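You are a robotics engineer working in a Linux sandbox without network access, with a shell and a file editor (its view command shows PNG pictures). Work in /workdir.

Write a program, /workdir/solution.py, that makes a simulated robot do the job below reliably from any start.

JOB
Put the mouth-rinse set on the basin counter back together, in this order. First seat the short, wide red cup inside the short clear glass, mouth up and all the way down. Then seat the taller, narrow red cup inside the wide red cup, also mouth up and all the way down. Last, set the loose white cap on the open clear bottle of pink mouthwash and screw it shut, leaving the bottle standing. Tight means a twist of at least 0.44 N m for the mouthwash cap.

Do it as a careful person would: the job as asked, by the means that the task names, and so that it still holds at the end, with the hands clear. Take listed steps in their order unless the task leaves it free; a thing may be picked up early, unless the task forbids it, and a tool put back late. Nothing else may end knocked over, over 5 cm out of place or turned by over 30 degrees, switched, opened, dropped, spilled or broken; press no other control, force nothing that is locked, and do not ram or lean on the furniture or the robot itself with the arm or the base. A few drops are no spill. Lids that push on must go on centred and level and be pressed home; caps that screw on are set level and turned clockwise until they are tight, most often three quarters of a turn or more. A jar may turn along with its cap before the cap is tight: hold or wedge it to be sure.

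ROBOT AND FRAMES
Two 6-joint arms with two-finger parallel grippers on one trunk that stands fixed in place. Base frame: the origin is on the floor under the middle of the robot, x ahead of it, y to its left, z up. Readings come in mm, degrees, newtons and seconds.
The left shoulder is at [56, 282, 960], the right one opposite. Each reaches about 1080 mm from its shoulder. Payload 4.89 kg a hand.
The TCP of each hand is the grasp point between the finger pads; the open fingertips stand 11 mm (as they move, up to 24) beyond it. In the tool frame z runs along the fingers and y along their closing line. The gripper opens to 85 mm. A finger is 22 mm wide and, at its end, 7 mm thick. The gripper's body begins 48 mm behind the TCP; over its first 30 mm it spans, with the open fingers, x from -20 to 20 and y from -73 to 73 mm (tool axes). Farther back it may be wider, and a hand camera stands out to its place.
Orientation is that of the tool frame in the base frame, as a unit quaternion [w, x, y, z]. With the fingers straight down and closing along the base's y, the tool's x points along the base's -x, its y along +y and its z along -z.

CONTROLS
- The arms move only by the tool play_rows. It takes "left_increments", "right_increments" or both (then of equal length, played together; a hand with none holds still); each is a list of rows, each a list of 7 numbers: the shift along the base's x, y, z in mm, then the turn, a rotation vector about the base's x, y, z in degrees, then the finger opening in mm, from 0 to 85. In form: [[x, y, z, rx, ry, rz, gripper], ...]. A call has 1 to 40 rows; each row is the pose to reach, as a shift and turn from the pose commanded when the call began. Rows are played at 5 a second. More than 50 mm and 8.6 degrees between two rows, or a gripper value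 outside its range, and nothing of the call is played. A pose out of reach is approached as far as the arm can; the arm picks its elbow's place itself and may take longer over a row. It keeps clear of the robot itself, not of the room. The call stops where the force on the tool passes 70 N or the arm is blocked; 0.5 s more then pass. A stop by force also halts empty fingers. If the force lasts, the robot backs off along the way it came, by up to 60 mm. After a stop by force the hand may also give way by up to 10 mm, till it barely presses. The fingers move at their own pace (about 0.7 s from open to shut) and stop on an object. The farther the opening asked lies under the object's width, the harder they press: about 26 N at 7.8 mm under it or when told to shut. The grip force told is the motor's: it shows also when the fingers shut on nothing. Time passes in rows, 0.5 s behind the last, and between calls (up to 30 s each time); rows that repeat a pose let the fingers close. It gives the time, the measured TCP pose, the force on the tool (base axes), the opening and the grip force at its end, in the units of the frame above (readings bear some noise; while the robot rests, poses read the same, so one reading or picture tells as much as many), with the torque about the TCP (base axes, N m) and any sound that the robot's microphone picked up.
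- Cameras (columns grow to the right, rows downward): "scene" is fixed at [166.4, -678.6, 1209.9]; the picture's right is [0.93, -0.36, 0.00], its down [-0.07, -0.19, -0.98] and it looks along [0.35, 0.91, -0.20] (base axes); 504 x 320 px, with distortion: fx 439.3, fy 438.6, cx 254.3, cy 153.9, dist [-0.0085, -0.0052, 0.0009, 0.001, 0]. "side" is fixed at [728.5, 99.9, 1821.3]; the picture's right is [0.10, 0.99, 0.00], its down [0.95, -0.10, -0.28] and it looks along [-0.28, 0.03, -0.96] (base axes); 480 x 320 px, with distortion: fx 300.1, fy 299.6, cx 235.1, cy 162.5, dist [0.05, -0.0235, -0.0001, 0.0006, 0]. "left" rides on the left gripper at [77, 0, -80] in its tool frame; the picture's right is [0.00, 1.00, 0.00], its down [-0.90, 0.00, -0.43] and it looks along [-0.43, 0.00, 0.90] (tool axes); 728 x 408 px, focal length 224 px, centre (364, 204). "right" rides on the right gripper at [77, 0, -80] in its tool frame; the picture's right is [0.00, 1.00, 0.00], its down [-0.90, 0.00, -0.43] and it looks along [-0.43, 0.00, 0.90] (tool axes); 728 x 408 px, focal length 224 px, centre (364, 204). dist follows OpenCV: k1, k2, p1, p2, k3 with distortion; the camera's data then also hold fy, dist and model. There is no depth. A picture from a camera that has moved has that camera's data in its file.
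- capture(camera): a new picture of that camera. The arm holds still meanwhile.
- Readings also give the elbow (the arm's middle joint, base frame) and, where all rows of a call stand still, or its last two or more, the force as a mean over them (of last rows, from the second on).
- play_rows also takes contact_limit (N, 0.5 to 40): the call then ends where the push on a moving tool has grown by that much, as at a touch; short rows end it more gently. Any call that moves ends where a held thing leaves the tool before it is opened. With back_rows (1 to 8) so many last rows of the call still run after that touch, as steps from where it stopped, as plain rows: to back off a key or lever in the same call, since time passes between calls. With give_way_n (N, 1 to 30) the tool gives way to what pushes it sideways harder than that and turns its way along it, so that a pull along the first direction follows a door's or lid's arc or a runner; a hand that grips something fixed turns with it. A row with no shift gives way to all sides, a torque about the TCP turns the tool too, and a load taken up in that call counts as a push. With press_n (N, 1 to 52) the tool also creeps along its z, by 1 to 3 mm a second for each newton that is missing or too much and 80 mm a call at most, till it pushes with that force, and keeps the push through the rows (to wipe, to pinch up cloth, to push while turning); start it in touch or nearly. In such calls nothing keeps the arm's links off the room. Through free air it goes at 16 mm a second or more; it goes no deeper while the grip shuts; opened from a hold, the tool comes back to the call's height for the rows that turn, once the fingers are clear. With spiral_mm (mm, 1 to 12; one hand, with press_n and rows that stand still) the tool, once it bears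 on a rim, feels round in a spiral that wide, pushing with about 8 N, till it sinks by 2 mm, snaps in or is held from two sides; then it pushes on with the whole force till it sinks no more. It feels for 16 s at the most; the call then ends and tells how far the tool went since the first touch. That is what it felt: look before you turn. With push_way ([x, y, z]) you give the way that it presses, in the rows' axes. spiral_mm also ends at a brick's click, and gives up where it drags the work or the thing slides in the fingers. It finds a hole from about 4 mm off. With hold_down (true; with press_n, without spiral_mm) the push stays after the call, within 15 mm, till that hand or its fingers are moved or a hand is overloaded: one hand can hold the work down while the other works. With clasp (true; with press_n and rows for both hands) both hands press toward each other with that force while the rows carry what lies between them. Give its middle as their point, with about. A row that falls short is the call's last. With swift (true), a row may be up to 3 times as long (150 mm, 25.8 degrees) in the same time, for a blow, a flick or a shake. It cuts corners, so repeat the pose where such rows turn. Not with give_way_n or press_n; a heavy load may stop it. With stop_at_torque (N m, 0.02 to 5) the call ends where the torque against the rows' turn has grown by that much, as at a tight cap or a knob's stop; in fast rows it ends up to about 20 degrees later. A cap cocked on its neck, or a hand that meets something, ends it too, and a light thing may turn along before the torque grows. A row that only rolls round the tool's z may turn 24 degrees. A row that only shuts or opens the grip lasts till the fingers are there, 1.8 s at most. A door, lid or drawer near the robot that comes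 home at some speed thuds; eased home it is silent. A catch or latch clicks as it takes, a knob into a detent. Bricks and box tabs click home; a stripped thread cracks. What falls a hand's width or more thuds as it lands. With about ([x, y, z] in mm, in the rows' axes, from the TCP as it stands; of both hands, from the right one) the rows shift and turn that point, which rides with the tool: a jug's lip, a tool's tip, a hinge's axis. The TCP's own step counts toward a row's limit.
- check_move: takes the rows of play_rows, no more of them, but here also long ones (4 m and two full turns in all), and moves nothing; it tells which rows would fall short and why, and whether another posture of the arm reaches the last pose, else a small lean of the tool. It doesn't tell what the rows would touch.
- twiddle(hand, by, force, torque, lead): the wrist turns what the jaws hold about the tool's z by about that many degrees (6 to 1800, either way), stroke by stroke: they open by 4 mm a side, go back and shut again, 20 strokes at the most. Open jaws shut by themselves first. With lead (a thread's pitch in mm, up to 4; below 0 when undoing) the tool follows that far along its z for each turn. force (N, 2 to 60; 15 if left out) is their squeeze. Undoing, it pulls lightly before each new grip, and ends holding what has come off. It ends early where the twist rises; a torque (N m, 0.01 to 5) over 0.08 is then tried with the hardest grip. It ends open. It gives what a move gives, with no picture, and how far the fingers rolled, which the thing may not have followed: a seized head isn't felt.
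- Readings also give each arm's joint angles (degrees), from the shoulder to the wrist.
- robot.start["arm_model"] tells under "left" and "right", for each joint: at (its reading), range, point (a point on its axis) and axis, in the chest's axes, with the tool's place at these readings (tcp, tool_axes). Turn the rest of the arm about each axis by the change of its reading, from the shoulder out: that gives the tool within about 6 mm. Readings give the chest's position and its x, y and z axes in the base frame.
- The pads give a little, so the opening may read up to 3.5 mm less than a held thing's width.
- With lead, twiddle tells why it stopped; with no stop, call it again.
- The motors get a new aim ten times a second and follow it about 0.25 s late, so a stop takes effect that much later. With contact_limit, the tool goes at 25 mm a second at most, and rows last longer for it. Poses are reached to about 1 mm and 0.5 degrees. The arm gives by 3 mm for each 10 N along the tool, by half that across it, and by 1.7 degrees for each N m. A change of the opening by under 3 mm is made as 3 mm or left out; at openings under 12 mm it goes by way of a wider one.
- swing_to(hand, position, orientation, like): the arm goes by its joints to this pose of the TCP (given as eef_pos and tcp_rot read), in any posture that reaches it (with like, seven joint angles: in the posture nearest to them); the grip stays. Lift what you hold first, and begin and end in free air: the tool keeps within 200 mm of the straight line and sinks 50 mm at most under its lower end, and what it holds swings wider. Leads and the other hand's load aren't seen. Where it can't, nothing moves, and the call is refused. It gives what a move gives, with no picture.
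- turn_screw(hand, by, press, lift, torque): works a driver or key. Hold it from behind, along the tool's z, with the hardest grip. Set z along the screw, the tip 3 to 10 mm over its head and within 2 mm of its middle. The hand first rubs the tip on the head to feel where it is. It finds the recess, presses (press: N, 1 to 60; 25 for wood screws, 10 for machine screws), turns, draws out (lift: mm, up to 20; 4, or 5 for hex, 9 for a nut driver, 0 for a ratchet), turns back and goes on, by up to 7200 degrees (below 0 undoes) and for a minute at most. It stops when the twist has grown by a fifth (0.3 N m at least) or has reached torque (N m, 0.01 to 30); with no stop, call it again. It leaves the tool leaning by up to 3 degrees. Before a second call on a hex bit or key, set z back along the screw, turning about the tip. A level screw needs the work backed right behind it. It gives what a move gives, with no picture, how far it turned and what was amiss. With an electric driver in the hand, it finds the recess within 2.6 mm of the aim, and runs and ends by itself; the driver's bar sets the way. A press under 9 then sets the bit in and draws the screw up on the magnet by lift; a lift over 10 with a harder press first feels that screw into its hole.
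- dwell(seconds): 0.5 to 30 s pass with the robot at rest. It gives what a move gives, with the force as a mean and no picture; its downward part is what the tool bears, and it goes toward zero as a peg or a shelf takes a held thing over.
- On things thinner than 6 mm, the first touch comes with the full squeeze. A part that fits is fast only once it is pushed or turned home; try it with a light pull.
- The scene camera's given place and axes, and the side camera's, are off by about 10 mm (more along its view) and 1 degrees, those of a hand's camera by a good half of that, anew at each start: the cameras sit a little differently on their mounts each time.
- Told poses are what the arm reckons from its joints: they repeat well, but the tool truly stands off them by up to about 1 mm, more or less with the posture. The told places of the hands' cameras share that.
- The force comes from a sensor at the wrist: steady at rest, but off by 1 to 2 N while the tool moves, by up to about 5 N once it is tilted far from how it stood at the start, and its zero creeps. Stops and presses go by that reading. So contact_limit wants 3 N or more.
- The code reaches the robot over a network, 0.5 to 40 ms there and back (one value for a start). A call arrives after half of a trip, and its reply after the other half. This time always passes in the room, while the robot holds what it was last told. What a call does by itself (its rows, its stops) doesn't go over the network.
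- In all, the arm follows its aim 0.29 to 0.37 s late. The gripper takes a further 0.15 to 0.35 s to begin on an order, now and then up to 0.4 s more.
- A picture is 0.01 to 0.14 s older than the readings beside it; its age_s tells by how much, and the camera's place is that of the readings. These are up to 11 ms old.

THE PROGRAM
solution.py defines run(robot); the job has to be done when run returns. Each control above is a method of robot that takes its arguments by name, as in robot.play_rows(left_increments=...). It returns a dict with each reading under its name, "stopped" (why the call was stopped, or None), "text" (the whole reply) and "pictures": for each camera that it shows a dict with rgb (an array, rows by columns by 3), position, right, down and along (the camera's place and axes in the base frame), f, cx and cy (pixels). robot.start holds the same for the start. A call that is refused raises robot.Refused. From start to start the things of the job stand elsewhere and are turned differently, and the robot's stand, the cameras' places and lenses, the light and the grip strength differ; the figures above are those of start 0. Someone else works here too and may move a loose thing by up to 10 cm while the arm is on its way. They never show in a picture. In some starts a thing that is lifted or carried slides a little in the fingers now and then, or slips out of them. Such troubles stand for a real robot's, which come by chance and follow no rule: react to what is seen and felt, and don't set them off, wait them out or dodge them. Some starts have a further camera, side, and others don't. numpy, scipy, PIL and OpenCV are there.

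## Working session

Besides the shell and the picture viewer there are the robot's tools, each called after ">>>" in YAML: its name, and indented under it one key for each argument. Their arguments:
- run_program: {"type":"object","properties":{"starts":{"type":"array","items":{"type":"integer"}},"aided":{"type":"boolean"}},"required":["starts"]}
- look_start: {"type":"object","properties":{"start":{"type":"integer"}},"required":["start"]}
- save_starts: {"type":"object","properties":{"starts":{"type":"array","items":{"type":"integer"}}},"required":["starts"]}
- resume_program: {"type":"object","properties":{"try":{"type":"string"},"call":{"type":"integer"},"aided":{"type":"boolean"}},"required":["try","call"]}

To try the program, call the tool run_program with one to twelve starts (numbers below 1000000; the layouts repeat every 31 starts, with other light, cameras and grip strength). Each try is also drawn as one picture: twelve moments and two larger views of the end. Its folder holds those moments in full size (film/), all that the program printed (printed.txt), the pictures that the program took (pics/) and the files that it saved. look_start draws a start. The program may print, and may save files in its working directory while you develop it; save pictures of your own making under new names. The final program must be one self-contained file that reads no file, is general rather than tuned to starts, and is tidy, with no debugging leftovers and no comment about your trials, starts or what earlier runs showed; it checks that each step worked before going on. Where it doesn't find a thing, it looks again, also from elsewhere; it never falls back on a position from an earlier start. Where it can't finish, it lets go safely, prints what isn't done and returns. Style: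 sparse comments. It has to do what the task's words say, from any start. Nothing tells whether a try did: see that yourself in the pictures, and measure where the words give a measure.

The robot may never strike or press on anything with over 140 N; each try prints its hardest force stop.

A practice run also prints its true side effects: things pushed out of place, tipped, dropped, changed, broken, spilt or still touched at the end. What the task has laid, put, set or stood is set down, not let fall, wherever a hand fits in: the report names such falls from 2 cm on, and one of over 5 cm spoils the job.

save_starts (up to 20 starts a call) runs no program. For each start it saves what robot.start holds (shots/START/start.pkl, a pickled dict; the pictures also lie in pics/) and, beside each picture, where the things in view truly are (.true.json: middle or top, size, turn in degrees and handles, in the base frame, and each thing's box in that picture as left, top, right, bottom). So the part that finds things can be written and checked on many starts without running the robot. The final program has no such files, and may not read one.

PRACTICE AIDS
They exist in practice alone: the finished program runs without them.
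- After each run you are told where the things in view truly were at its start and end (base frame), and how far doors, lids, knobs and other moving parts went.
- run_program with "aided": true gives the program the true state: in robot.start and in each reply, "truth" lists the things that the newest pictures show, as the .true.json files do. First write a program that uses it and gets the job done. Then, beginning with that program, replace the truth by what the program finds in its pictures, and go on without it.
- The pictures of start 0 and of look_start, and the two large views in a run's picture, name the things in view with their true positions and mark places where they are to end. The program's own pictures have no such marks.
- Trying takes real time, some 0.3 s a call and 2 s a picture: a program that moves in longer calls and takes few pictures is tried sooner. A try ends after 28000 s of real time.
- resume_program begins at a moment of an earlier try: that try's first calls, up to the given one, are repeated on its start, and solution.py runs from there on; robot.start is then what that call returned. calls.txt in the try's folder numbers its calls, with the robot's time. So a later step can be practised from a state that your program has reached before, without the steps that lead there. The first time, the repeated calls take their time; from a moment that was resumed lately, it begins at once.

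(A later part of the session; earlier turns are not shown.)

>>> run_program:
  starts: [200,201,202,203,204,205,206,207,208,209]
  aided: false

```text
start 200: the program ran to its end; ended at 253 s after 158 calls; force stops 0; side effects: none; picture: runs/042_start200/film.png
truly, at the start (base frame, mm): wide rinse cup middle [408.0, -39.0, 849.0], turned 74.0 degrees; cup glass top [636.0, -58.0, 829.0], turned 179.0 degrees; tall rinse cup middle [756.0, -55.0, 858.0], turned -4.0 degrees; rinse cup top [408.0, -39.0, 828.0], turned 74.0 degrees; mouthwash bottle middle [830.0, -27.0, 922.0], turned -90.0 degrees; short glass middle [636.0, -58.0, 857.0], turned 179.0 degrees; mouthwash cap middle [450.0, 100.0, 844.0], turned -90.0 degrees; foam soap pump middle [873.0, -213.0, 980.0], slid to -0.0 (shut 0.0, open 7.0); foam soap pump collar middle [876.0, -210.0, 949.0], turned -90.0 degrees
truly, at the end (base frame, mm): wide rinse cup middle [637.0, -59.0, 854.0], turned 74.0 degrees; cup glass top [636.0, -58.0, 829.0], turned 179.0 degrees; tall rinse cup middle [636.0, -59.0, 867.0], turned 41.0 degrees; rinse cup top [637.0, -59.0, 833.0], turned 74.0 degrees; mouthwash bottle middle [827.0, -30.0, 922.0], turned -90.0 degrees; ribbed fingertip towel middle [349.0, 641.0, 1071.0], its own corners [[277.0, 645.0, 980.0], [418.0, 640.0, 986.0], [417.0, 653.0, 985.0], [275.0, 650.0, 984.0]], 12% lying open; sprayer head middle [468.0, 620.0, 1083.0], turned -128.0 degrees; short glass middle [636.0, -58.0, 857.0], turned 179.0 degrees; bathroom cleaner trigger middle [484.0, 641.0, 1075.0], turned to -0.0 degrees (shut 0.0, open 20.0); mouthwash cap middle [827.0, -30.0, 1028.0], turned 35.0 degrees
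truly, parts that move: foam soap pump slides from 0 (shut) to 7 (open) mm: -0 at the start, -0 to -0 on the way, -0 at the end; bathroom cleaner trigger turns from 0 (shut) to 20 (open) degrees: -0 at the start, -0 to -0 on the way, -0 at the end; face wash pump slides from 0 (shut) to 8 (open) mm: -0 at the start, -0 to -0 on the way, -0 at the end; faucet lever turns from 0 (shut) to 28 (open) degrees: -0 at the start, -0 to -0 on the way, -0 at the end; faucet temperature swivel turns from -45 (shut) to 45 (open) degrees: -0 at the start, -0 to -0 on the way, -0 at the end; paper holder arm turns from 0 (shut) to 90 (open) degrees: 0 at the start, 0 to 0 on the way, 0 at the end; drain lift rod slides from 0 (shut) to 22 (open) mm: -0 at the start, -0 to -0 on the way, -0 at the end; hand soap pump slides from 0 (shut) to 14 (open) mm: -0 at the start, -0 to -0 on the way, -0 at the end
The cap is shut with 0.63 N m.

start 201: the program ran to its end; ended at 281 s after 169 calls; force stops 0; side effects: none; picture: runs/042_start201/film.png
truly, at the start (base frame, mm): wide rinse cup middle [406.0, -28.0, 849.0], turned 49.0 degrees; cup glass top [675.0, -48.0, 829.0], turned 51.0 degrees; tall rinse cup middle [539.0, -18.0, 858.0], turned -72.0 degrees; rinse cup top [406.0, -28.0, 828.0], turned 49.0 degrees; mouthwash bottle middle [780.0, -109.0, 922.0], turned -90.0 degrees; foam soap pump middle [823.0, -295.0, 980.0], slid to -0.0 (shut 0.0, open 7.0); foam soap pump collar middle [826.0, -292.0, 949.0], turned -90.0 degrees; short glass middle [675.0, -48.0, 857.0], turned 51.0 degrees; mouthwash cap middle [400.0, 100.0, 844.0], turned -90.0 degrees; foam soap dispenser middle [826.0, -292.0, 883.0], turned -90.0 degrees
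truly, at the end (base frame, mm): wide rinse cup middle [674.0, -48.0, 854.0], turned 48.0 degrees; cup glass top [675.0, -48.0, 829.0], turned 51.0 degrees; tall rinse cup middle [675.0, -48.0, 867.0], turned -72.0 degrees; rinse cup top [674.0, -48.0, 833.0], turned 48.0 degrees; mouthwash bottle middle [779.0, -106.0, 922.0], turned -90.0 degrees; towel ring top [296.0, 641.0, 1147.0], turned -90.0 degrees; sprayer head middle [418.0, 620.0, 1083.0], turned -128.0 degrees; ribbed fingertip towel middle [299.0, 641.0, 1071.0], its own corners [[227.0, 645.0, 980.0], [368.0, 640.0, 986.0], [367.0, 653.0, 985.0], [225.0, 650.0, 984.0]], 12% lying open; mouthwash cap middle [779.0, -106.0, 1028.0], turned 30.0 degrees; bathroom cleaner trigger middle [434.0, 641.0, 1075.0], turned to -0.0 degrees (shut 0.0, open 20.0); short glass middle [675.0, -48.0, 857.0], turned 51.0 degrees; foam soap pump middle [823.0, -295.0, 980.0], slid to -0.0 (shut 0.0, open 7.0); foam soap pump collar middle [826.0, -292.0, 949.0], turned -90.0 degrees
truly, parts that move: foam soap pump slides from 0 (shut) to 7 (open) mm: -0 at the start, -0 to -0 on the way, -0 at the end; bathroom cleaner trigger turns from 0 (shut) to 20 (open) degrees: -0 at the start, -0 to -0 on the way, -0 at the end; face wash pump slides from 0 (shut) to 8 (open) mm: -0 at the start, -0 to -0 on the way, -0 at the end; faucet lever turns from 0 (shut) to 28 (open) degrees: -0 at the start, -0 to -0 on the way, -0 at the end; faucet temperature swivel turns from -45 (shut) to 45 (open) degrees: -0 at the start, -0 to -0 on the way, -0 at the end; drain lift rod slides from 0 (shut) to 22 (open) mm: -0 at the start, -0 to -0 on the way, -0 at the end; hand soap pump slides from 0 (shut) to 14 (open) mm: -0 at the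 start, -0 to -0 on the way, -0 at the end; lotion pump slides from 0 (shut) to 8 (open) mm: -0 at the start, -0 to -0 on the way, -0 at the end
The cap is shut with 0.63 N m.

start 202: the program ran to its end; ended at 273 s after 163 calls; force stops 0; side effects: none; picture: runs/042_start202/film.png
truly, at the start (base frame, mm): wide rinse cup middle [313.0, -69.0, 849.0], turned 176.0 degrees; cup glass top [565.0, -43.0, 829.0], turned -171.0 degrees; tall rinse cup middle [454.0, -26.0, 858.0], turned -40.0 degrees; rinse cup top [313.0, -69.0, 828.0], turned 176.0 degrees; mouthwash bottle middle [730.0, -97.0, 922.0], turned -90.0 degrees; foam soap pump middle [773.0, -283.0, 980.0], slid to -0.0 (shut 0.0, open 7.0); foam soap pump collar middle [776.0, -280.0, 949.0], turned -90.0 degrees; mouthwash cap middle [350.0, 100.0, 844.0], turned -90.0 degrees; foam soap dispenser middle [776.0, -280.0, 883.0], turned -90.0 degrees; toilet roll middle [764.0, -475.0, 878.0], turned -90.0 degrees; short glass middle [565.0, -43.0, 857.0], turned -171.0 degrees
truly, at the end (base frame, mm): wide rinse cup middle [564.0, -42.0, 854.0], turned 176.0 degrees; cup glass top [565.0, -43.0, 829.0], turned -171.0 degrees; tall rinse cup middle [566.0, -43.0, 867.0], turned -40.0 degrees; rinse cup top [564.0, -42.0, 833.0], turned 176.0 degrees; mouthwash bottle middle [729.0, -95.0, 922.0], turned -90.0 degrees; towel ring top [246.0, 641.0, 1147.0], turned -90.0 degrees; sprayer head middle [368.0, 620.0, 1083.0], turned -128.0 degrees; mouthwash cap middle [729.0, -95.0, 1028.0], turned 32.0 degrees; short glass middle [565.0, -43.0, 857.0], turned -171.0 degrees; ribbed fingertip towel middle [249.0, 641.0, 1071.0], its own corners [[177.0, 645.0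, 980.0], [318.0, 640.0, 986.0], [317.0, 653.0, 985.0], [175.0, 650.0, 984.0]], 12% lying open; bathroom cleaner trigger middle [384.0, 641.0, 1075.0], turned to -0.0 degrees (shut 0.0, open 20.0); foam soap pump middle [773.0, -283.0, 980.0], slid to -0.0 (shut 0.0, open 7.0); foam soap pump collar middle [776.0, -280.0, 949.0], turned -90.0 degrees; face wash pump middle [783.0, 69.0, 1021.0], slid to -0.0 (shut 0.0, open 8.0); black test button middle [518.0, 690.0, 1072.0], slid to -0.0 (shut 0.0, open 3.0); face wash pump collar middle [787.0, 69.0, 989.0], turned -18.0 degrees
truly, parts that move: foam soap pump slides from 0 (shut) to 7 (open) mm: -0 at the start, -0 to -0 on the way, -0 at the end; bathroom cleaner trigger turns from 0 (shut) to 20 (open) degrees: -0 at the start, -0 to -0 on the way, -0 at the end; black test button slides from 0 (shut) to 3 (open) mm: -0 at the start, -0 to -0 on the way, -0 at the end; face wash pump slides from 0 (shut) to 8 (open) mm: -0 at the start, -0 to -0 on the way, -0 at the end; faucet lever turns from 0 (shut) to 28 (open) degrees: -0 at the start, -0 to -0 on the way, -0 at the end; faucet temperature swivel turns from -45 (shut) to 45 (open) degrees: -0 at the start, -0 to -0 on the way, -0 at the end; paper holder arm turns from 0 (shut) to 90 (open) degrees: 0 at the start, 0 to 0 on the way, 0 at the end; drain lift rod slides from 0 (shut) to 22 (open) mm: -0 at the start, -0 to -0 on the way, -0 at the end
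The cap is shut with 0.63 N m.

start 203: the program ran to its end; ended at 274 s after 173 calls; force stops 0; side effects: none; picture: runs/042_start203/film.png
truly, at the start (base frame, mm): wide rinse cup middle [365.0, -1.0, 849.0], turned -6.0 degrees; cup glass top [631.0, 21.0, 829.0], turned 50.0 degrees; tall rinse cup middle [488.0, 48.0, 858.0], turned -96.0 degrees; rinse cup top [365.0, -1.0, 828.0], turned -6.0 degrees; mouthwash bottle middle [722.0, -20.0, 922.0], turned -90.0 degrees; foam soap pump middle [765.0, -206.0, 980.0], slid to -0.0 (shut 0.0, open 7.0); foam soap pump collar middle [768.0, -203.0, 949.0], turned -90.0 degrees; mouthwash cap middle [400.0, 150.0, 844.0], turned -90.0 degrees; foam soap dispenser middle [768.0, -203.0, 883.0], turned -90.0 degrees; face wash pump middle [833.0, 119.0, 1021.0], slid to -0.0 (shut 0.0, open 8.0); faucet lever middle [790.0, 325.0, 928.0], turned to -0.0 degrees (shut 0.0, open 28.0); short glass middle [631.0, 21.0, 857.0], turned 50.0 degrees; face wash pump collar middle [837.0, 119.0, 989.0], turned -18.0 degrees; faucet temperature swivel middle [807.0, 325.0, 899.0], turned to -0.0 degrees (shut -45.0, open 45.0); sprayer head middle [418.0, 670.0, 1083.0], turned -128.0 degrees
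truly, at the end (base frame, mm): wide rinse cup middle [631.0, 19.0, 854.0], turned 9.0 degrees; cup glass top [631.0, 21.0, 829.0], turned 50.0 degrees; tall rinse cup middle [631.0, 20.0, 867.0], turned -81.0 degrees; rinse cup top [631.0, 19.0, 833.0], turned 9.0 degrees; mouthwash bottle middle [722.0, -19.0, 922.0], turned -90.0 degrees; towel ring top [296.0, 691.0, 1147.0], turned -90.0 degrees; mouthwash cap middle [722.0, -19.0, 1028.0], turned 38.0 degrees; sprayer head middle [418.0, 670.0, 1083.0], turned -128.0 degrees; foam soap pump middle [765.0, -206.0, 980.0], slid to -0.0 (shut 0.0, open 7.0); ribbed fingertip towel middle [299.0, 691.0, 1071.0], its own corners [[227.0, 695.0, 980.0], [368.0, 690.0, 986.0], [367.0, 703.0, 985.0], [225.0, 700.0, 984.0]], 12% lying open; short glass middle [631.0, 21.0, 857.0], turned 50.0 degrees; foam soap pump collar middle [768.0, -203.0, 949.0], turned -90.0 degrees; bathroom cleaner trigger middle [434.0, 691.0, 1075.0], turned to -0.0 degrees (shut 0.0, open 20.0); foam soap dispenser middle [768.0, -203.0, 883.0], turned -90.0 degrees
truly, parts that move: foam soap pump slides from 0 (shut) to 7 (open) mm: -0 at the start, -0 to -0 on the way, -0 at the end; face wash pump slides from 0 (shut) to 8 (open) mm: -0 at the start, -0 to -0 on the way, -0 at the end; faucet lever turns from 0 (shut) to 28 (open) degrees: -0 at the start, -0 to -0 on the way, -0 at the end; faucet temperature swivel turns from -45 (shut) to 45 (open) degrees: -0 at the start, -0 to -0 on the way, -0 at the end; bathroom cleaner trigger turns from 0 (shut) to 20 (open) degrees: -0 at the start, -0 to -0 on the way, -0 at the end; paper holder arm turns from 0 (shut) to 90 (open) degrees: 0 at the start, 0 to 0 on the way, 0 at the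 end; drain lift rod slides from 0 (shut) to 22 (open) mm: -0 at the start, -0 to -0 on the way, -0 at the end; lotion pump slides from 0 (shut) to 8 (open) mm: -0 at the start, -0 to -0 on the way, -0 at the end
The cap is shut with 0.60 N m.

start 204: the program ran to its end; ended at 308 s after 196 calls; force stops 0; side effects: none; picture: runs/042_start204/film.png
truly, at the start (base frame, mm): wide rinse cup middle [370.0, 2.0, 849.0], turned -99.0 degrees; cup glass top [628.0, -25.0, 829.0], turned 7.0 degrees; tall rinse cup middle [510.0, 10.0, 858.0], turned 76.0 degrees; rinse cup top [370.0, 2.0, 828.0], turned -99.0 degrees; mouthwash bottle middle [736.0, -70.0, 922.0], turned -90.0 degrees; foam soap pump middle [779.0, -256.0, 980.0], slid to -0.0 (shut 0.0, open 7.0); foam soap pump collar middle [782.0, -253.0, 949.0], turned -90.0 degrees; foam soap dispenser middle [782.0, -253.0, 883.0], turned -90.0 degrees; short glass middle [628.0, -25.0, 857.0], turned 7.0 degrees; mouthwash cap middle [400.0, 100.0, 844.0], turned -90.0 degrees; sprayer head middle [418.0, 620.0, 1083.0], turned -128.0 degrees; towel ring top [296.0, 641.0, 1147.0], turned -90.0 degrees
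truly, at the end (base frame, mm): wide rinse cup middle [626.0, -26.0, 854.0], turned -92.0 degrees; cup glass top [628.0, -25.0, 829.0], turned 7.0 degrees; tall rinse cup middle [628.0, -25.0, 867.0], turned 78.0 degrees; rinse cup top [626.0, -26.0, 833.0], turned -92.0 degrees; mouthwash bottle middle [736.0, -72.0, 922.0], turned -91.0 degrees; towel ring top [296.0, 641.0, 1147.0], turned -90.0 degrees; sprayer head middle [418.0, 620.0, 1083.0], turned -128.0 degrees; mouthwash cap middle [736.0, -72.0, 1028.0], turned 35.0 degrees; ribbed fingertip towel middle [299.0, 641.0, 1071.0], its own corners [[227.0, 645.0, 980.0], [368.0, 640.0, 986.0], [367.0, 653.0, 985.0], [225.0, 650.0, 984.0]], 12% lying open; short glass middle [628.0, -25.0, 857.0], turned 7.0 degrees; bathroom cleaner trigger middle [434.0, 641.0, 1075.0], turned to -0.0 degrees (shut 0.0, open 20.0); foam soap pump middle [779.0, -256.0, 980.0], slid to -0.0 (shut 0.0, open 7.0); foam soap pump collar middle [782.0, -253.0, 949.0], turned -90.0 degrees; foam soap dispenser middle [782.0, -253.0, 883.0], turned -90.0 degrees; red reset button middle [568.0, 690.0, 1082.0], slid to -0.0 (shut 0.0, open 3.0)
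truly, parts that move: foam soap pump slides from 0 (shut) to 7 (open) mm: -0 at the start, -0 to -0 on the way, -0 at the end; bathroom cleaner trigger turns from 0 (shut) to 20 (open) degrees: -0 at the start, -0 to -0 on the way, -0 at the end; red reset button slides from 0 (shut) to 3 (open) mm: -0 at the start, -0 to -0 on the way, -0 at the end; face wash pump slides from 0 (shut) to 8 (open) mm: -0 at the start, -0 to -0 on the way, -0 at the end; faucet lever turns from 0 (shut) to 28 (open) degrees: -0 at the start, -0 to -0 on the way, -0 at the end; faucet temperature swivel turns from -45 (shut) to 45 (open) degrees: -0 at the start, -0 to -0 on the way, -0 at the end; drain lift rod slides from 0 (shut) to 22 (open) mm: -0 at the start, -0 to -0 on the way, -0 at the end; hand soap pump slides from 0 (shut) to 14 (open) mm: -0 at the start, -0 to -0 on the way, -0 at the end
Looking again, since the wide cup is not where it was.
The cap is shut with 0.63 N m.

start 205: the program ran to its end; ended at 329 s after 199 calls; force stops 0; side effects: none; picture: runs/042_start205/film.png
truly, at the start (base frame, mm): wide rinse cup middle [445.0, -45.0, 849.0], turned 88.0 degrees; cup glass top [535.0, 27.0, 829.0], turned 15.0 degrees; tall rinse cup middle [753.0, -55.0, 858.0], turned 12.0 degrees; rinse cup top [445.0, -45.0, 828.0], turned 88.0 degrees; mouthwash bottle middle [830.0, -119.0, 922.0], turned -90.0 degrees; foam soap pump middle [873.0, -305.0, 980.0], slid to -0.0 (shut 0.0, open 7.0); foam soap pump collar middle [876.0, -302.0, 949.0], turned -90.0 degrees; short glass middle [535.0, 27.0, 857.0], turned 15.0 degrees; mouthwash cap middle [450.0, 100.0, 844.0], turned -90.0 degrees; foam soap dispenser middle [876.0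, -302.0, 883.0], turned -90.0 degrees
truly, at the end (base frame, mm): wide rinse cup middle [535.0, 26.0, 854.0], turned 88.0 degrees; cup glass top [535.0, 27.0, 829.0], turned 15.0 degrees; tall rinse cup middle [535.0, 26.0, 867.0], turned -52.0 degrees; rinse cup top [535.0, 26.0, 833.0], turned 88.0 degrees; mouthwash bottle middle [829.0, -117.0, 922.0], turned -91.0 degrees; towel ring top [346.0, 641.0, 1147.0], turned -90.0 degrees; ribbed fingertip towel middle [349.0, 641.0, 1071.0], its own corners [[277.0, 645.0, 980.0], [418.0, 640.0, 986.0], [417.0, 653.0, 985.0], [275.0, 650.0, 984.0]], 12% lying open; short glass middle [535.0, 27.0, 857.0], turned 15.0 degrees; sprayer head middle [468.0, 620.0, 1083.0], turned -128.0 degrees; bathroom cleaner trigger middle [484.0, 641.0, 1075.0], turned to -0.0 degrees (shut 0.0, open 20.0); mouthwash cap middle [829.0, -117.0, 1028.0], turned 28.0 degrees
truly, parts that move: foam soap pump slides from 0 (shut) to 7 (open) mm: -0 at the start, -0 to -0 on the way, -0 at the end; bathroom cleaner trigger turns from 0 (shut) to 20 (open) degrees: -0 at the start, -0 to -0 on the way, -0 at the end; face wash pump slides from 0 (shut) to 8 (open) mm: -0 at the start, -0 to -0 on the way, -0 at the end; faucet lever turns from 0 (shut) to 28 (open) degrees: -0 at the start, -0 to -0 on the way, -0 at the end; faucet temperature swivel turns from -45 (shut) to 45 (open) degrees: -0 at the start, -0 to -0 on the way, -0 at the end; paper holder arm turns from 0 (shut) to 90 (open) degrees: 0 at the start, 0 to 0 on the way, 0 at the end; drain lift rod slides from 0 (shut) to 22 (open) mm: -0 at the start, -0 to -0 on the way, -0 at the end; hand soap pump slides from 0 (shut) to 14 (open) mm: -0 at the start, -0 to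 -0 on the way, -0 at the end
Looking again, since the tall cup is not where it was.
The cap is shut with 0.64 N m.

start 206: the program ran to its end; ended at 272 s after 166 calls; force stops 0; side effects: none; picture: runs/042_start206/film.png
truly, at the start (base frame, mm): wide rinse cup middle [411.0, -31.0, 849.0], turned -151.0 degrees; cup glass top [509.0, -22.0, 829.0], turned 37.0 degrees; tall rinse cup middle [655.0, 4.0, 858.0], turned 3.0 degrees; rinse cup top [411.0, -31.0, 828.0], turned -151.0 degrees; mouthwash bottle middle [730.0, -123.0, 922.0], turned -90.0 degrees; foam soap pump middle [773.0, -309.0, 980.0], slid to -0.0 (shut 0.0, open 7.0); foam soap pump collar middle [776.0, -306.0, 949.0], turned -90.0 degrees; faucet lever middle [740.0, 275.0, 928.0], turned to -0.0 degrees (shut 0.0, open 28.0); face wash pump middle [783.0, 69.0, 1021.0], slid to -0.0 (shut 0.0, open 8.0); short glass middle [509.0, -22.0, 857.0], turned 37.0 degrees; face wash pump collar middle [787.0, 69.0, 989.0], turned -18.0 degrees; faucet temperature swivel middle [757.0, 275.0, 899.0], turned to -0.0 degrees (shut -45.0, open 45.0); hand soap pump middle [656.0, 566.0, 1024.0], slid to -0.0 (shut 0.0, open 14.0); foam soap dispenser middle [776.0, -306.0, 883.0], turned -90.0 degrees; lotion pump middle [766.0, 502.0, 1014.0], slid to -0.0 (shut 0.0, open 8.0); mouthwash cap middle [350.0, 100.0, 844.0], turned -90.0 degrees
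truly, at the end (base frame, mm): wide rinse cup middle [510.0, -22.0, 854.0], turned -151.0 degrees; cup glass top [509.0, -22.0, 829.0], turned 37.0 degrees; tall rinse cup middle [507.0, -24.0, 867.0], turned 3.0 degrees; rinse cup top [510.0, -22.0, 833.0], turned -151.0 degrees; mouthwash bottle middle [728.0, -123.0, 922.0], turned -90.0 degrees; towel ring top [246.0, 641.0, 1147.0], turned -90.0 degrees; sprayer head middle [368.0, 620.0, 1083.0], turned -128.0 degrees; mouthwash cap middle [728.0, -123.0, 1028.0], turned 31.0 degrees; short glass middle [509.0, -22.0, 857.0], turned 37.0 degrees; ribbed fingertip towel middle [249.0, 641.0, 1071.0], its own corners [[177.0, 645.0, 980.0], [318.0, 640.0, 986.0], [317.0, 653.0, 985.0], [175.0, 650.0, 984.0]], 12% lying open; bathroom cleaner trigger middle [384.0, 641.0, 1075.0], turned to -0.0 degrees (shut 0.0, open 20.0); foam soap pump middle [773.0, -309.0, 980.0], slid to -0.0 (shut 0.0, open 7.0); foam soap pump collar middle [776.0, -306.0, 949.0], turned -90.0 degrees; face wash pump middle [783.0, 69.0, 1021.0], slid to -0.0 (shut 0.0, open 8.0); face wash pump collar middle [787.0, 69.0, 989.0], turned -18.0 degrees
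truly, parts that move: foam soap pump slides from 0 (shut) to 7 (open) mm: -0 at the start, -0 to -0 on the way, -0 at the end; faucet lever turns from 0 (shut) to 28 (open) degrees: -0 at the start, -0 to -0 on the way, -0 at the end; face wash pump slides from 0 (shut) to 8 (open) mm: -0 at the start, -0 to -0 on the way, -0 at the end; faucet temperature swivel turns from -45 (shut) to 45 (open) degrees: -0 at the start, -0 to -0 on the way, -0 at the end; hand soap pump slides from 0 (shut) to 14 (open) mm: -0 at the start, -0 to -0 on the way, -0 at the end; lotion pump slides from 0 (shut) to 8 (open) mm: -0 at the start, -0 to -0 on the way, -0 at the end; bathroom cleaner trigger turns from 0 (shut) to 20 (open) degrees: -0 at the start, -0 to -0 on the way, -0 at the end; flush lever turns from 0 (shut) to 30 (open) degrees: -0 at the start, -0 to -0 on the way, -0 at the end
The cap is shut with 0.62 N m.

start 207: the program ran to its end; ended at 292 s after 180 calls; force stops 0; side effects: none; picture: runs/042_start207/film.png
truly, at the start (base frame, mm): wide rinse cup middle [386.0, 28.0, 849.0], turned 122.0 degrees; cup glass top [697.0, 3.0, 829.0], turned 20.0 degrees; tall rinse cup middle [420.0, -69.0, 858.0], turned -16.0 degrees; rinse cup top [386.0, 28.0, 828.0], turned 122.0 degrees; mouthwash bottle middle [780.0, -105.0, 922.0], turned -90.0 degrees; foam soap pump middle [823.0, -291.0, 980.0], slid to -0.0 (shut 0.0, open 7.0); foam soap pump collar middle [826.0, -288.0, 949.0], turned -90.0 degrees; mouthwash cap middle [400.0, 100.0, 844.0], turned -90.0 degrees; faucet lever middle [790.0, 275.0, 928.0], turned to -0.0 degrees (shut 0.0, open 28.0); face wash pump middle [833.0, 69.0, 1021.0], slid to -0.0 (shut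 0.0, open 8.0); foam soap dispenser middle [826.0, -288.0, 883.0], turned -90.0 degrees; face wash pump collar middle [837.0, 69.0, 989.0], turned -18.0 degrees; toilet roll middle [814.0, -475.0, 878.0], turned -90.0 degrees; faucet temperature swivel middle [807.0, 275.0, 899.0], turned to -0.0 degrees (shut -45.0, open 45.0); hand soap pump middle [706.0, 566.0, 1024.0], slid to -0.0 (shut 0.0, open 14.0); short glass middle [697.0, 3.0, 857.0], turned 20.0 degrees
truly, at the end (base frame, mm): wide rinse cup middle [697.0, 3.0, 854.0], turned 123.0 degrees; cup glass top [697.0, 3.0, 829.0], turned 20.0 degrees; tall rinse cup middle [697.0, 3.0, 867.0], turned -16.0 degrees; rinse cup top [697.0, 3.0, 833.0], turned 123.0 degrees; mouthwash bottle middle [782.0, -105.0, 922.0], turned -89.0 degrees; sprayer head middle [418.0, 620.0, 1083.0], turned -128.0 degrees; ribbed fingertip towel middle [299.0, 641.0, 1071.0], its own corners [[227.0, 645.0, 980.0], [368.0, 640.0, 986.0], [367.0, 653.0, 985.0], [225.0, 650.0, 984.0]], 12% lying open; bathroom cleaner trigger middle [434.0, 641.0, 1075.0], turned to -0.0 degrees (shut 0.0, open 20.0); mouthwash cap middle [782.0, -105.0, 1028.0], turned 31.0 degrees; short glass middle [697.0, 3.0, 857.0], turned 20.0 degrees; foam soap pump middle [823.0, -291.0, 980.0], slid to -0.0 (shut 0.0, open 7.0); foam soap pump collar middle [826.0, -288.0, 949.0], turned -90.0 degrees
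truly, parts that move: foam soap pump slides from 0 (shut) to 7 (open) mm: -0 at the start, -0 to -0 on the way, -0 at the end; faucet lever turns from 0 (shut) to 28 (open) degrees: -0 at the start, -0 to -0 on the way, -0 at the end; face wash pump slides from 0 (shut) to 8 (open) mm: -0 at the start, -0 to -0 on the way, -0 at the end; faucet temperature swivel turns from -45 (shut) to 45 (open) degrees: -0 at the start, -0 to -0 on the way, -0 at the end; hand soap pump slides from 0 (shut) to 14 (open) mm: -0 at the start, -0 to -0 on the way, -0 at the end; drain lift rod slides from 0 (shut) to 22 (open) mm: -0 at the start, -0 to -0 on the way, -0 at the end; bathroom cleaner trigger turns from 0 (shut) to 20 (open) degrees: -0 at the start, -0 to -0 on the way, -0 at the end; paper holder arm turns from 0 (shut) to 90 (open) degrees: 0 at the start, 0 to 0 on the way, 0 at the end
The cap is shut with 0.62 N m.

start 208: the program ran to its end; ended at 267 s after 163 calls; force stops 0; side effects: none; picture: runs/042_start208/film.png
truly, at the start (base frame, mm): wide rinse cup middle [528.0, -42.0, 849.0], turned 35.0 degrees; cup glass top [615.0, -37.0, 829.0], turned 92.0 degrees; tall rinse cup middle [397.0, 41.0, 858.0], turned -81.0 degrees; rinse cup top [528.0, -42.0, 828.0], turned 35.0 degrees; mouthwash bottle middle [780.0, -106.0, 922.0], turned -90.0 degrees; foam soap pump middle [823.0, -292.0, 980.0], slid to -0.0 (shut 0.0, open 7.0); mouthwash cap middle [400.0, 100.0, 844.0], turned -90.0 degrees; foam soap pump collar middle [826.0, -289.0, 949.0], turned -90.0 degrees
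truly, at the end (base frame, mm): wide rinse cup middle [616.0, -36.0, 854.0], turned 35.0 degrees; cup glass top [615.0, -37.0, 829.0], turned 92.0 degrees; tall rinse cup middle [614.0, -37.0, 867.0], turned -81.0 degrees; rinse cup top [616.0, -36.0, 833.0], turned 35.0 degrees; mouthwash bottle middle [782.0, -108.0, 922.0], turned -90.0 degrees; towel ring top [296.0, 641.0, 1147.0], turned -90.0 degrees; sprayer head middle [418.0, 620.0, 1083.0], turned -128.0 degrees; ribbed fingertip towel middle [299.0, 641.0, 1071.0], its own corners [[227.0, 645.0, 980.0], [368.0, 640.0, 986.0], [367.0, 653.0, 985.0], [225.0, 650.0, 984.0]], 12% lying open; short glass middle [615.0, -37.0, 857.0], turned 92.0 degrees; bathroom cleaner trigger middle [434.0, 641.0, 1075.0], turned to -0.0 degrees (shut 0.0, open 20.0); mouthwash cap middle [782.0, -108.0, 1028.0], turned 30.0 degrees; foam soap pump middle [823.0, -292.0, 980.0], slid to -0.0 (shut 0.0, open 7.0); foam soap pump collar middle [826.0, -289.0, 949.0], turned -90.0 degrees
truly, parts that move: foam soap pump slides from 0 (shut) to 7 (open) mm: -0 at the start, -0 to -0 on the way, -0 at the end; bathroom cleaner trigger turns from 0 (shut) to 20 (open) degrees: -0 at the start, -0 to -0 on the way, -0 at the end; face wash pump slides from 0 (shut) to 8 (open) mm: -0 at the start, -0 to -0 on the way, -0 at the end; faucet lever turns from 0 (shut) to 28 (open) degrees: -0 at the start, -0 to -0 on the way, -0 at the end; faucet temperature swivel turns from -45 (shut) to 45 (open) degrees: -0 at the start, -0 to -0 on the way, -0 at the end; drain lift rod slides from 0 (shut) to 22 (open) mm: -0 at the start, -0 to -0 on the way, -0 at the end; hand soap pump slides from 0 (shut) to 14 (open) mm: -0 at the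 start, -0 to -0 on the way, -0 at the end; lotion pump slides from 0 (shut) to 8 (open) mm: -0 at the start, -0 to -0 on the way, -0 at the end
The cap is shut with 0.61 N m.

start 209: the program ran to its end; ended at 272 s after 170 calls; force stops 0; side effects: none; picture: runs/042_start209/film.png
truly, at the start (base frame, mm): wide rinse cup middle [519.0, 81.0, 849.0], turned 84.0 degrees; cup glass top [629.0, 45.0, 829.0], turned 45.0 degrees; tall rinse cup middle [453.0, -19.0, 858.0], turned -22.0 degrees; rinse cup top [519.0, 81.0, 828.0], turned 84.0 degrees; mouthwash bottle middle [732.0, -20.0, 922.0], turned -90.0 degrees; foam soap pump middle [775.0, -206.0, 980.0], slid to -0.0 (shut 0.0, open 7.0); foam soap pump collar middle [778.0, -203.0, 949.0], turned -90.0 degrees; foam soap dispenser middle [778.0, -203.0, 883.0], turned -90.0 degrees; short glass middle [629.0, 45.0, 857.0], turned 45.0 degrees; mouthwash cap middle [400.0, 150.0, 844.0], turned -90.0 degrees; sprayer head middle [417.0, 671.0, 1083.0], turned -128.0 degrees; faucet lever middle [790.0, 325.0, 928.0], turned to -0.0 degrees (shut 0.0, open 28.0); face wash pump middle [833.0, 120.0, 1021.0], slid to -0.0 (shut 0.0, open 8.0); face wash pump collar middle [837.0, 119.0, 989.0], turned -18.0 degrees; bathroom cleaner trigger middle [434.0, 691.0, 1075.0], turned to -0.0 degrees (shut 0.0, open 20.0); hand soap pump middle [706.0, 616.0, 1024.0], slid to -0.0 (shut 0.0, open 14.0)
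truly, at the end (base frame, mm): wide rinse cup middle [629.0, 45.0, 854.0], turned 82.0 degrees; cup glass top [629.0, 45.0, 829.0], turned 45.0 degrees; tall rinse cup middle [631.0, 45.0, 867.0], turned -26.0 degrees; rinse cup top [629.0, 45.0, 833.0], turned 82.0 degrees; mouthwash bottle middle [731.0, -19.0, 922.0], turned -91.0 degrees; towel ring top [296.0, 691.0, 1147.0], turned -90.0 degrees; mouthwash cap middle [731.0, -19.0, 1028.0], turned 37.0 degrees; sprayer head middle [417.0, 671.0, 1083.0], turned -128.0 degrees; ribbed fingertip towel middle [299.0, 691.0, 1071.0], its own corners [[227.0, 695.0, 980.0], [368.0, 690.0, 986.0], [367.0, 703.0, 985.0], [225.0, 701.0, 984.0]], 12% lying open; foam soap pump middle [775.0, -206.0, 980.0], slid to -0.0 (shut 0.0, open 7.0); short glass middle [629.0, 45.0, 857.0], turned 45.0 degrees; foam soap pump collar middle [778.0, -203.0, 949.0], turned -90.0 degrees; bathroom cleaner trigger middle [434.0, 691.0, 1075.0], turned to -0.0 degrees (shut 0.0, open 20.0); foam soap dispenser middle [778.0, -203.0, 883.0], turned -90.0 degrees
truly, parts that move: foam soap pump slides from 0 (shut) to 7 (open) mm: -0 at the start, -0 to -0 on the way, -0 at the end; faucet lever turns from 0 (shut) to 28 (open) degrees: -0 at the start, -0 to -0 on the way, -0 at the end; face wash pump slides from 0 (shut) to 8 (open) mm: -0 at the start, -0 to -0 on the way, -0 at the end; bathroom cleaner trigger turns from 0 (shut) to 20 (open) degrees: -0 at the start, -0 to -0 on the way, -0 at the end; hand soap pump slides from 0 (shut) to 14 (open) mm: -0 at the start, -0 to -0 on the way, -0 at the end; faucet temperature swivel turns from -45 (shut) to 45 (open) degrees: -0 at the start, -0 to -0 on the way, -0 at the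 end; drain lift rod slides from 0 (shut) to 22 (open) mm: -0 at the start, -0 to -0 on the way, -0 at the end; paper holder arm turns from 0 (shut) to 90 (open) degrees: 0 at the start, 0 to 0 on the way, 0 at the end
The cap is shut with 0.62 N m.
```

```bash
cd /workdir && cmp solution.py final_v6.py && echo same && python3 -m py_compile solution.py && wc -l solution.py && grep -nE "open\(|truth|pickle|imwrite|\.save\(|start [0-9]|TODO|debug" solution.py; ls -t | head
```

```text
same
1034 solution.py
__pycache__
runs
final_v6.py
solution.py
final.py
r102.py
act.py
r93.py
deep.py
t31.py
```

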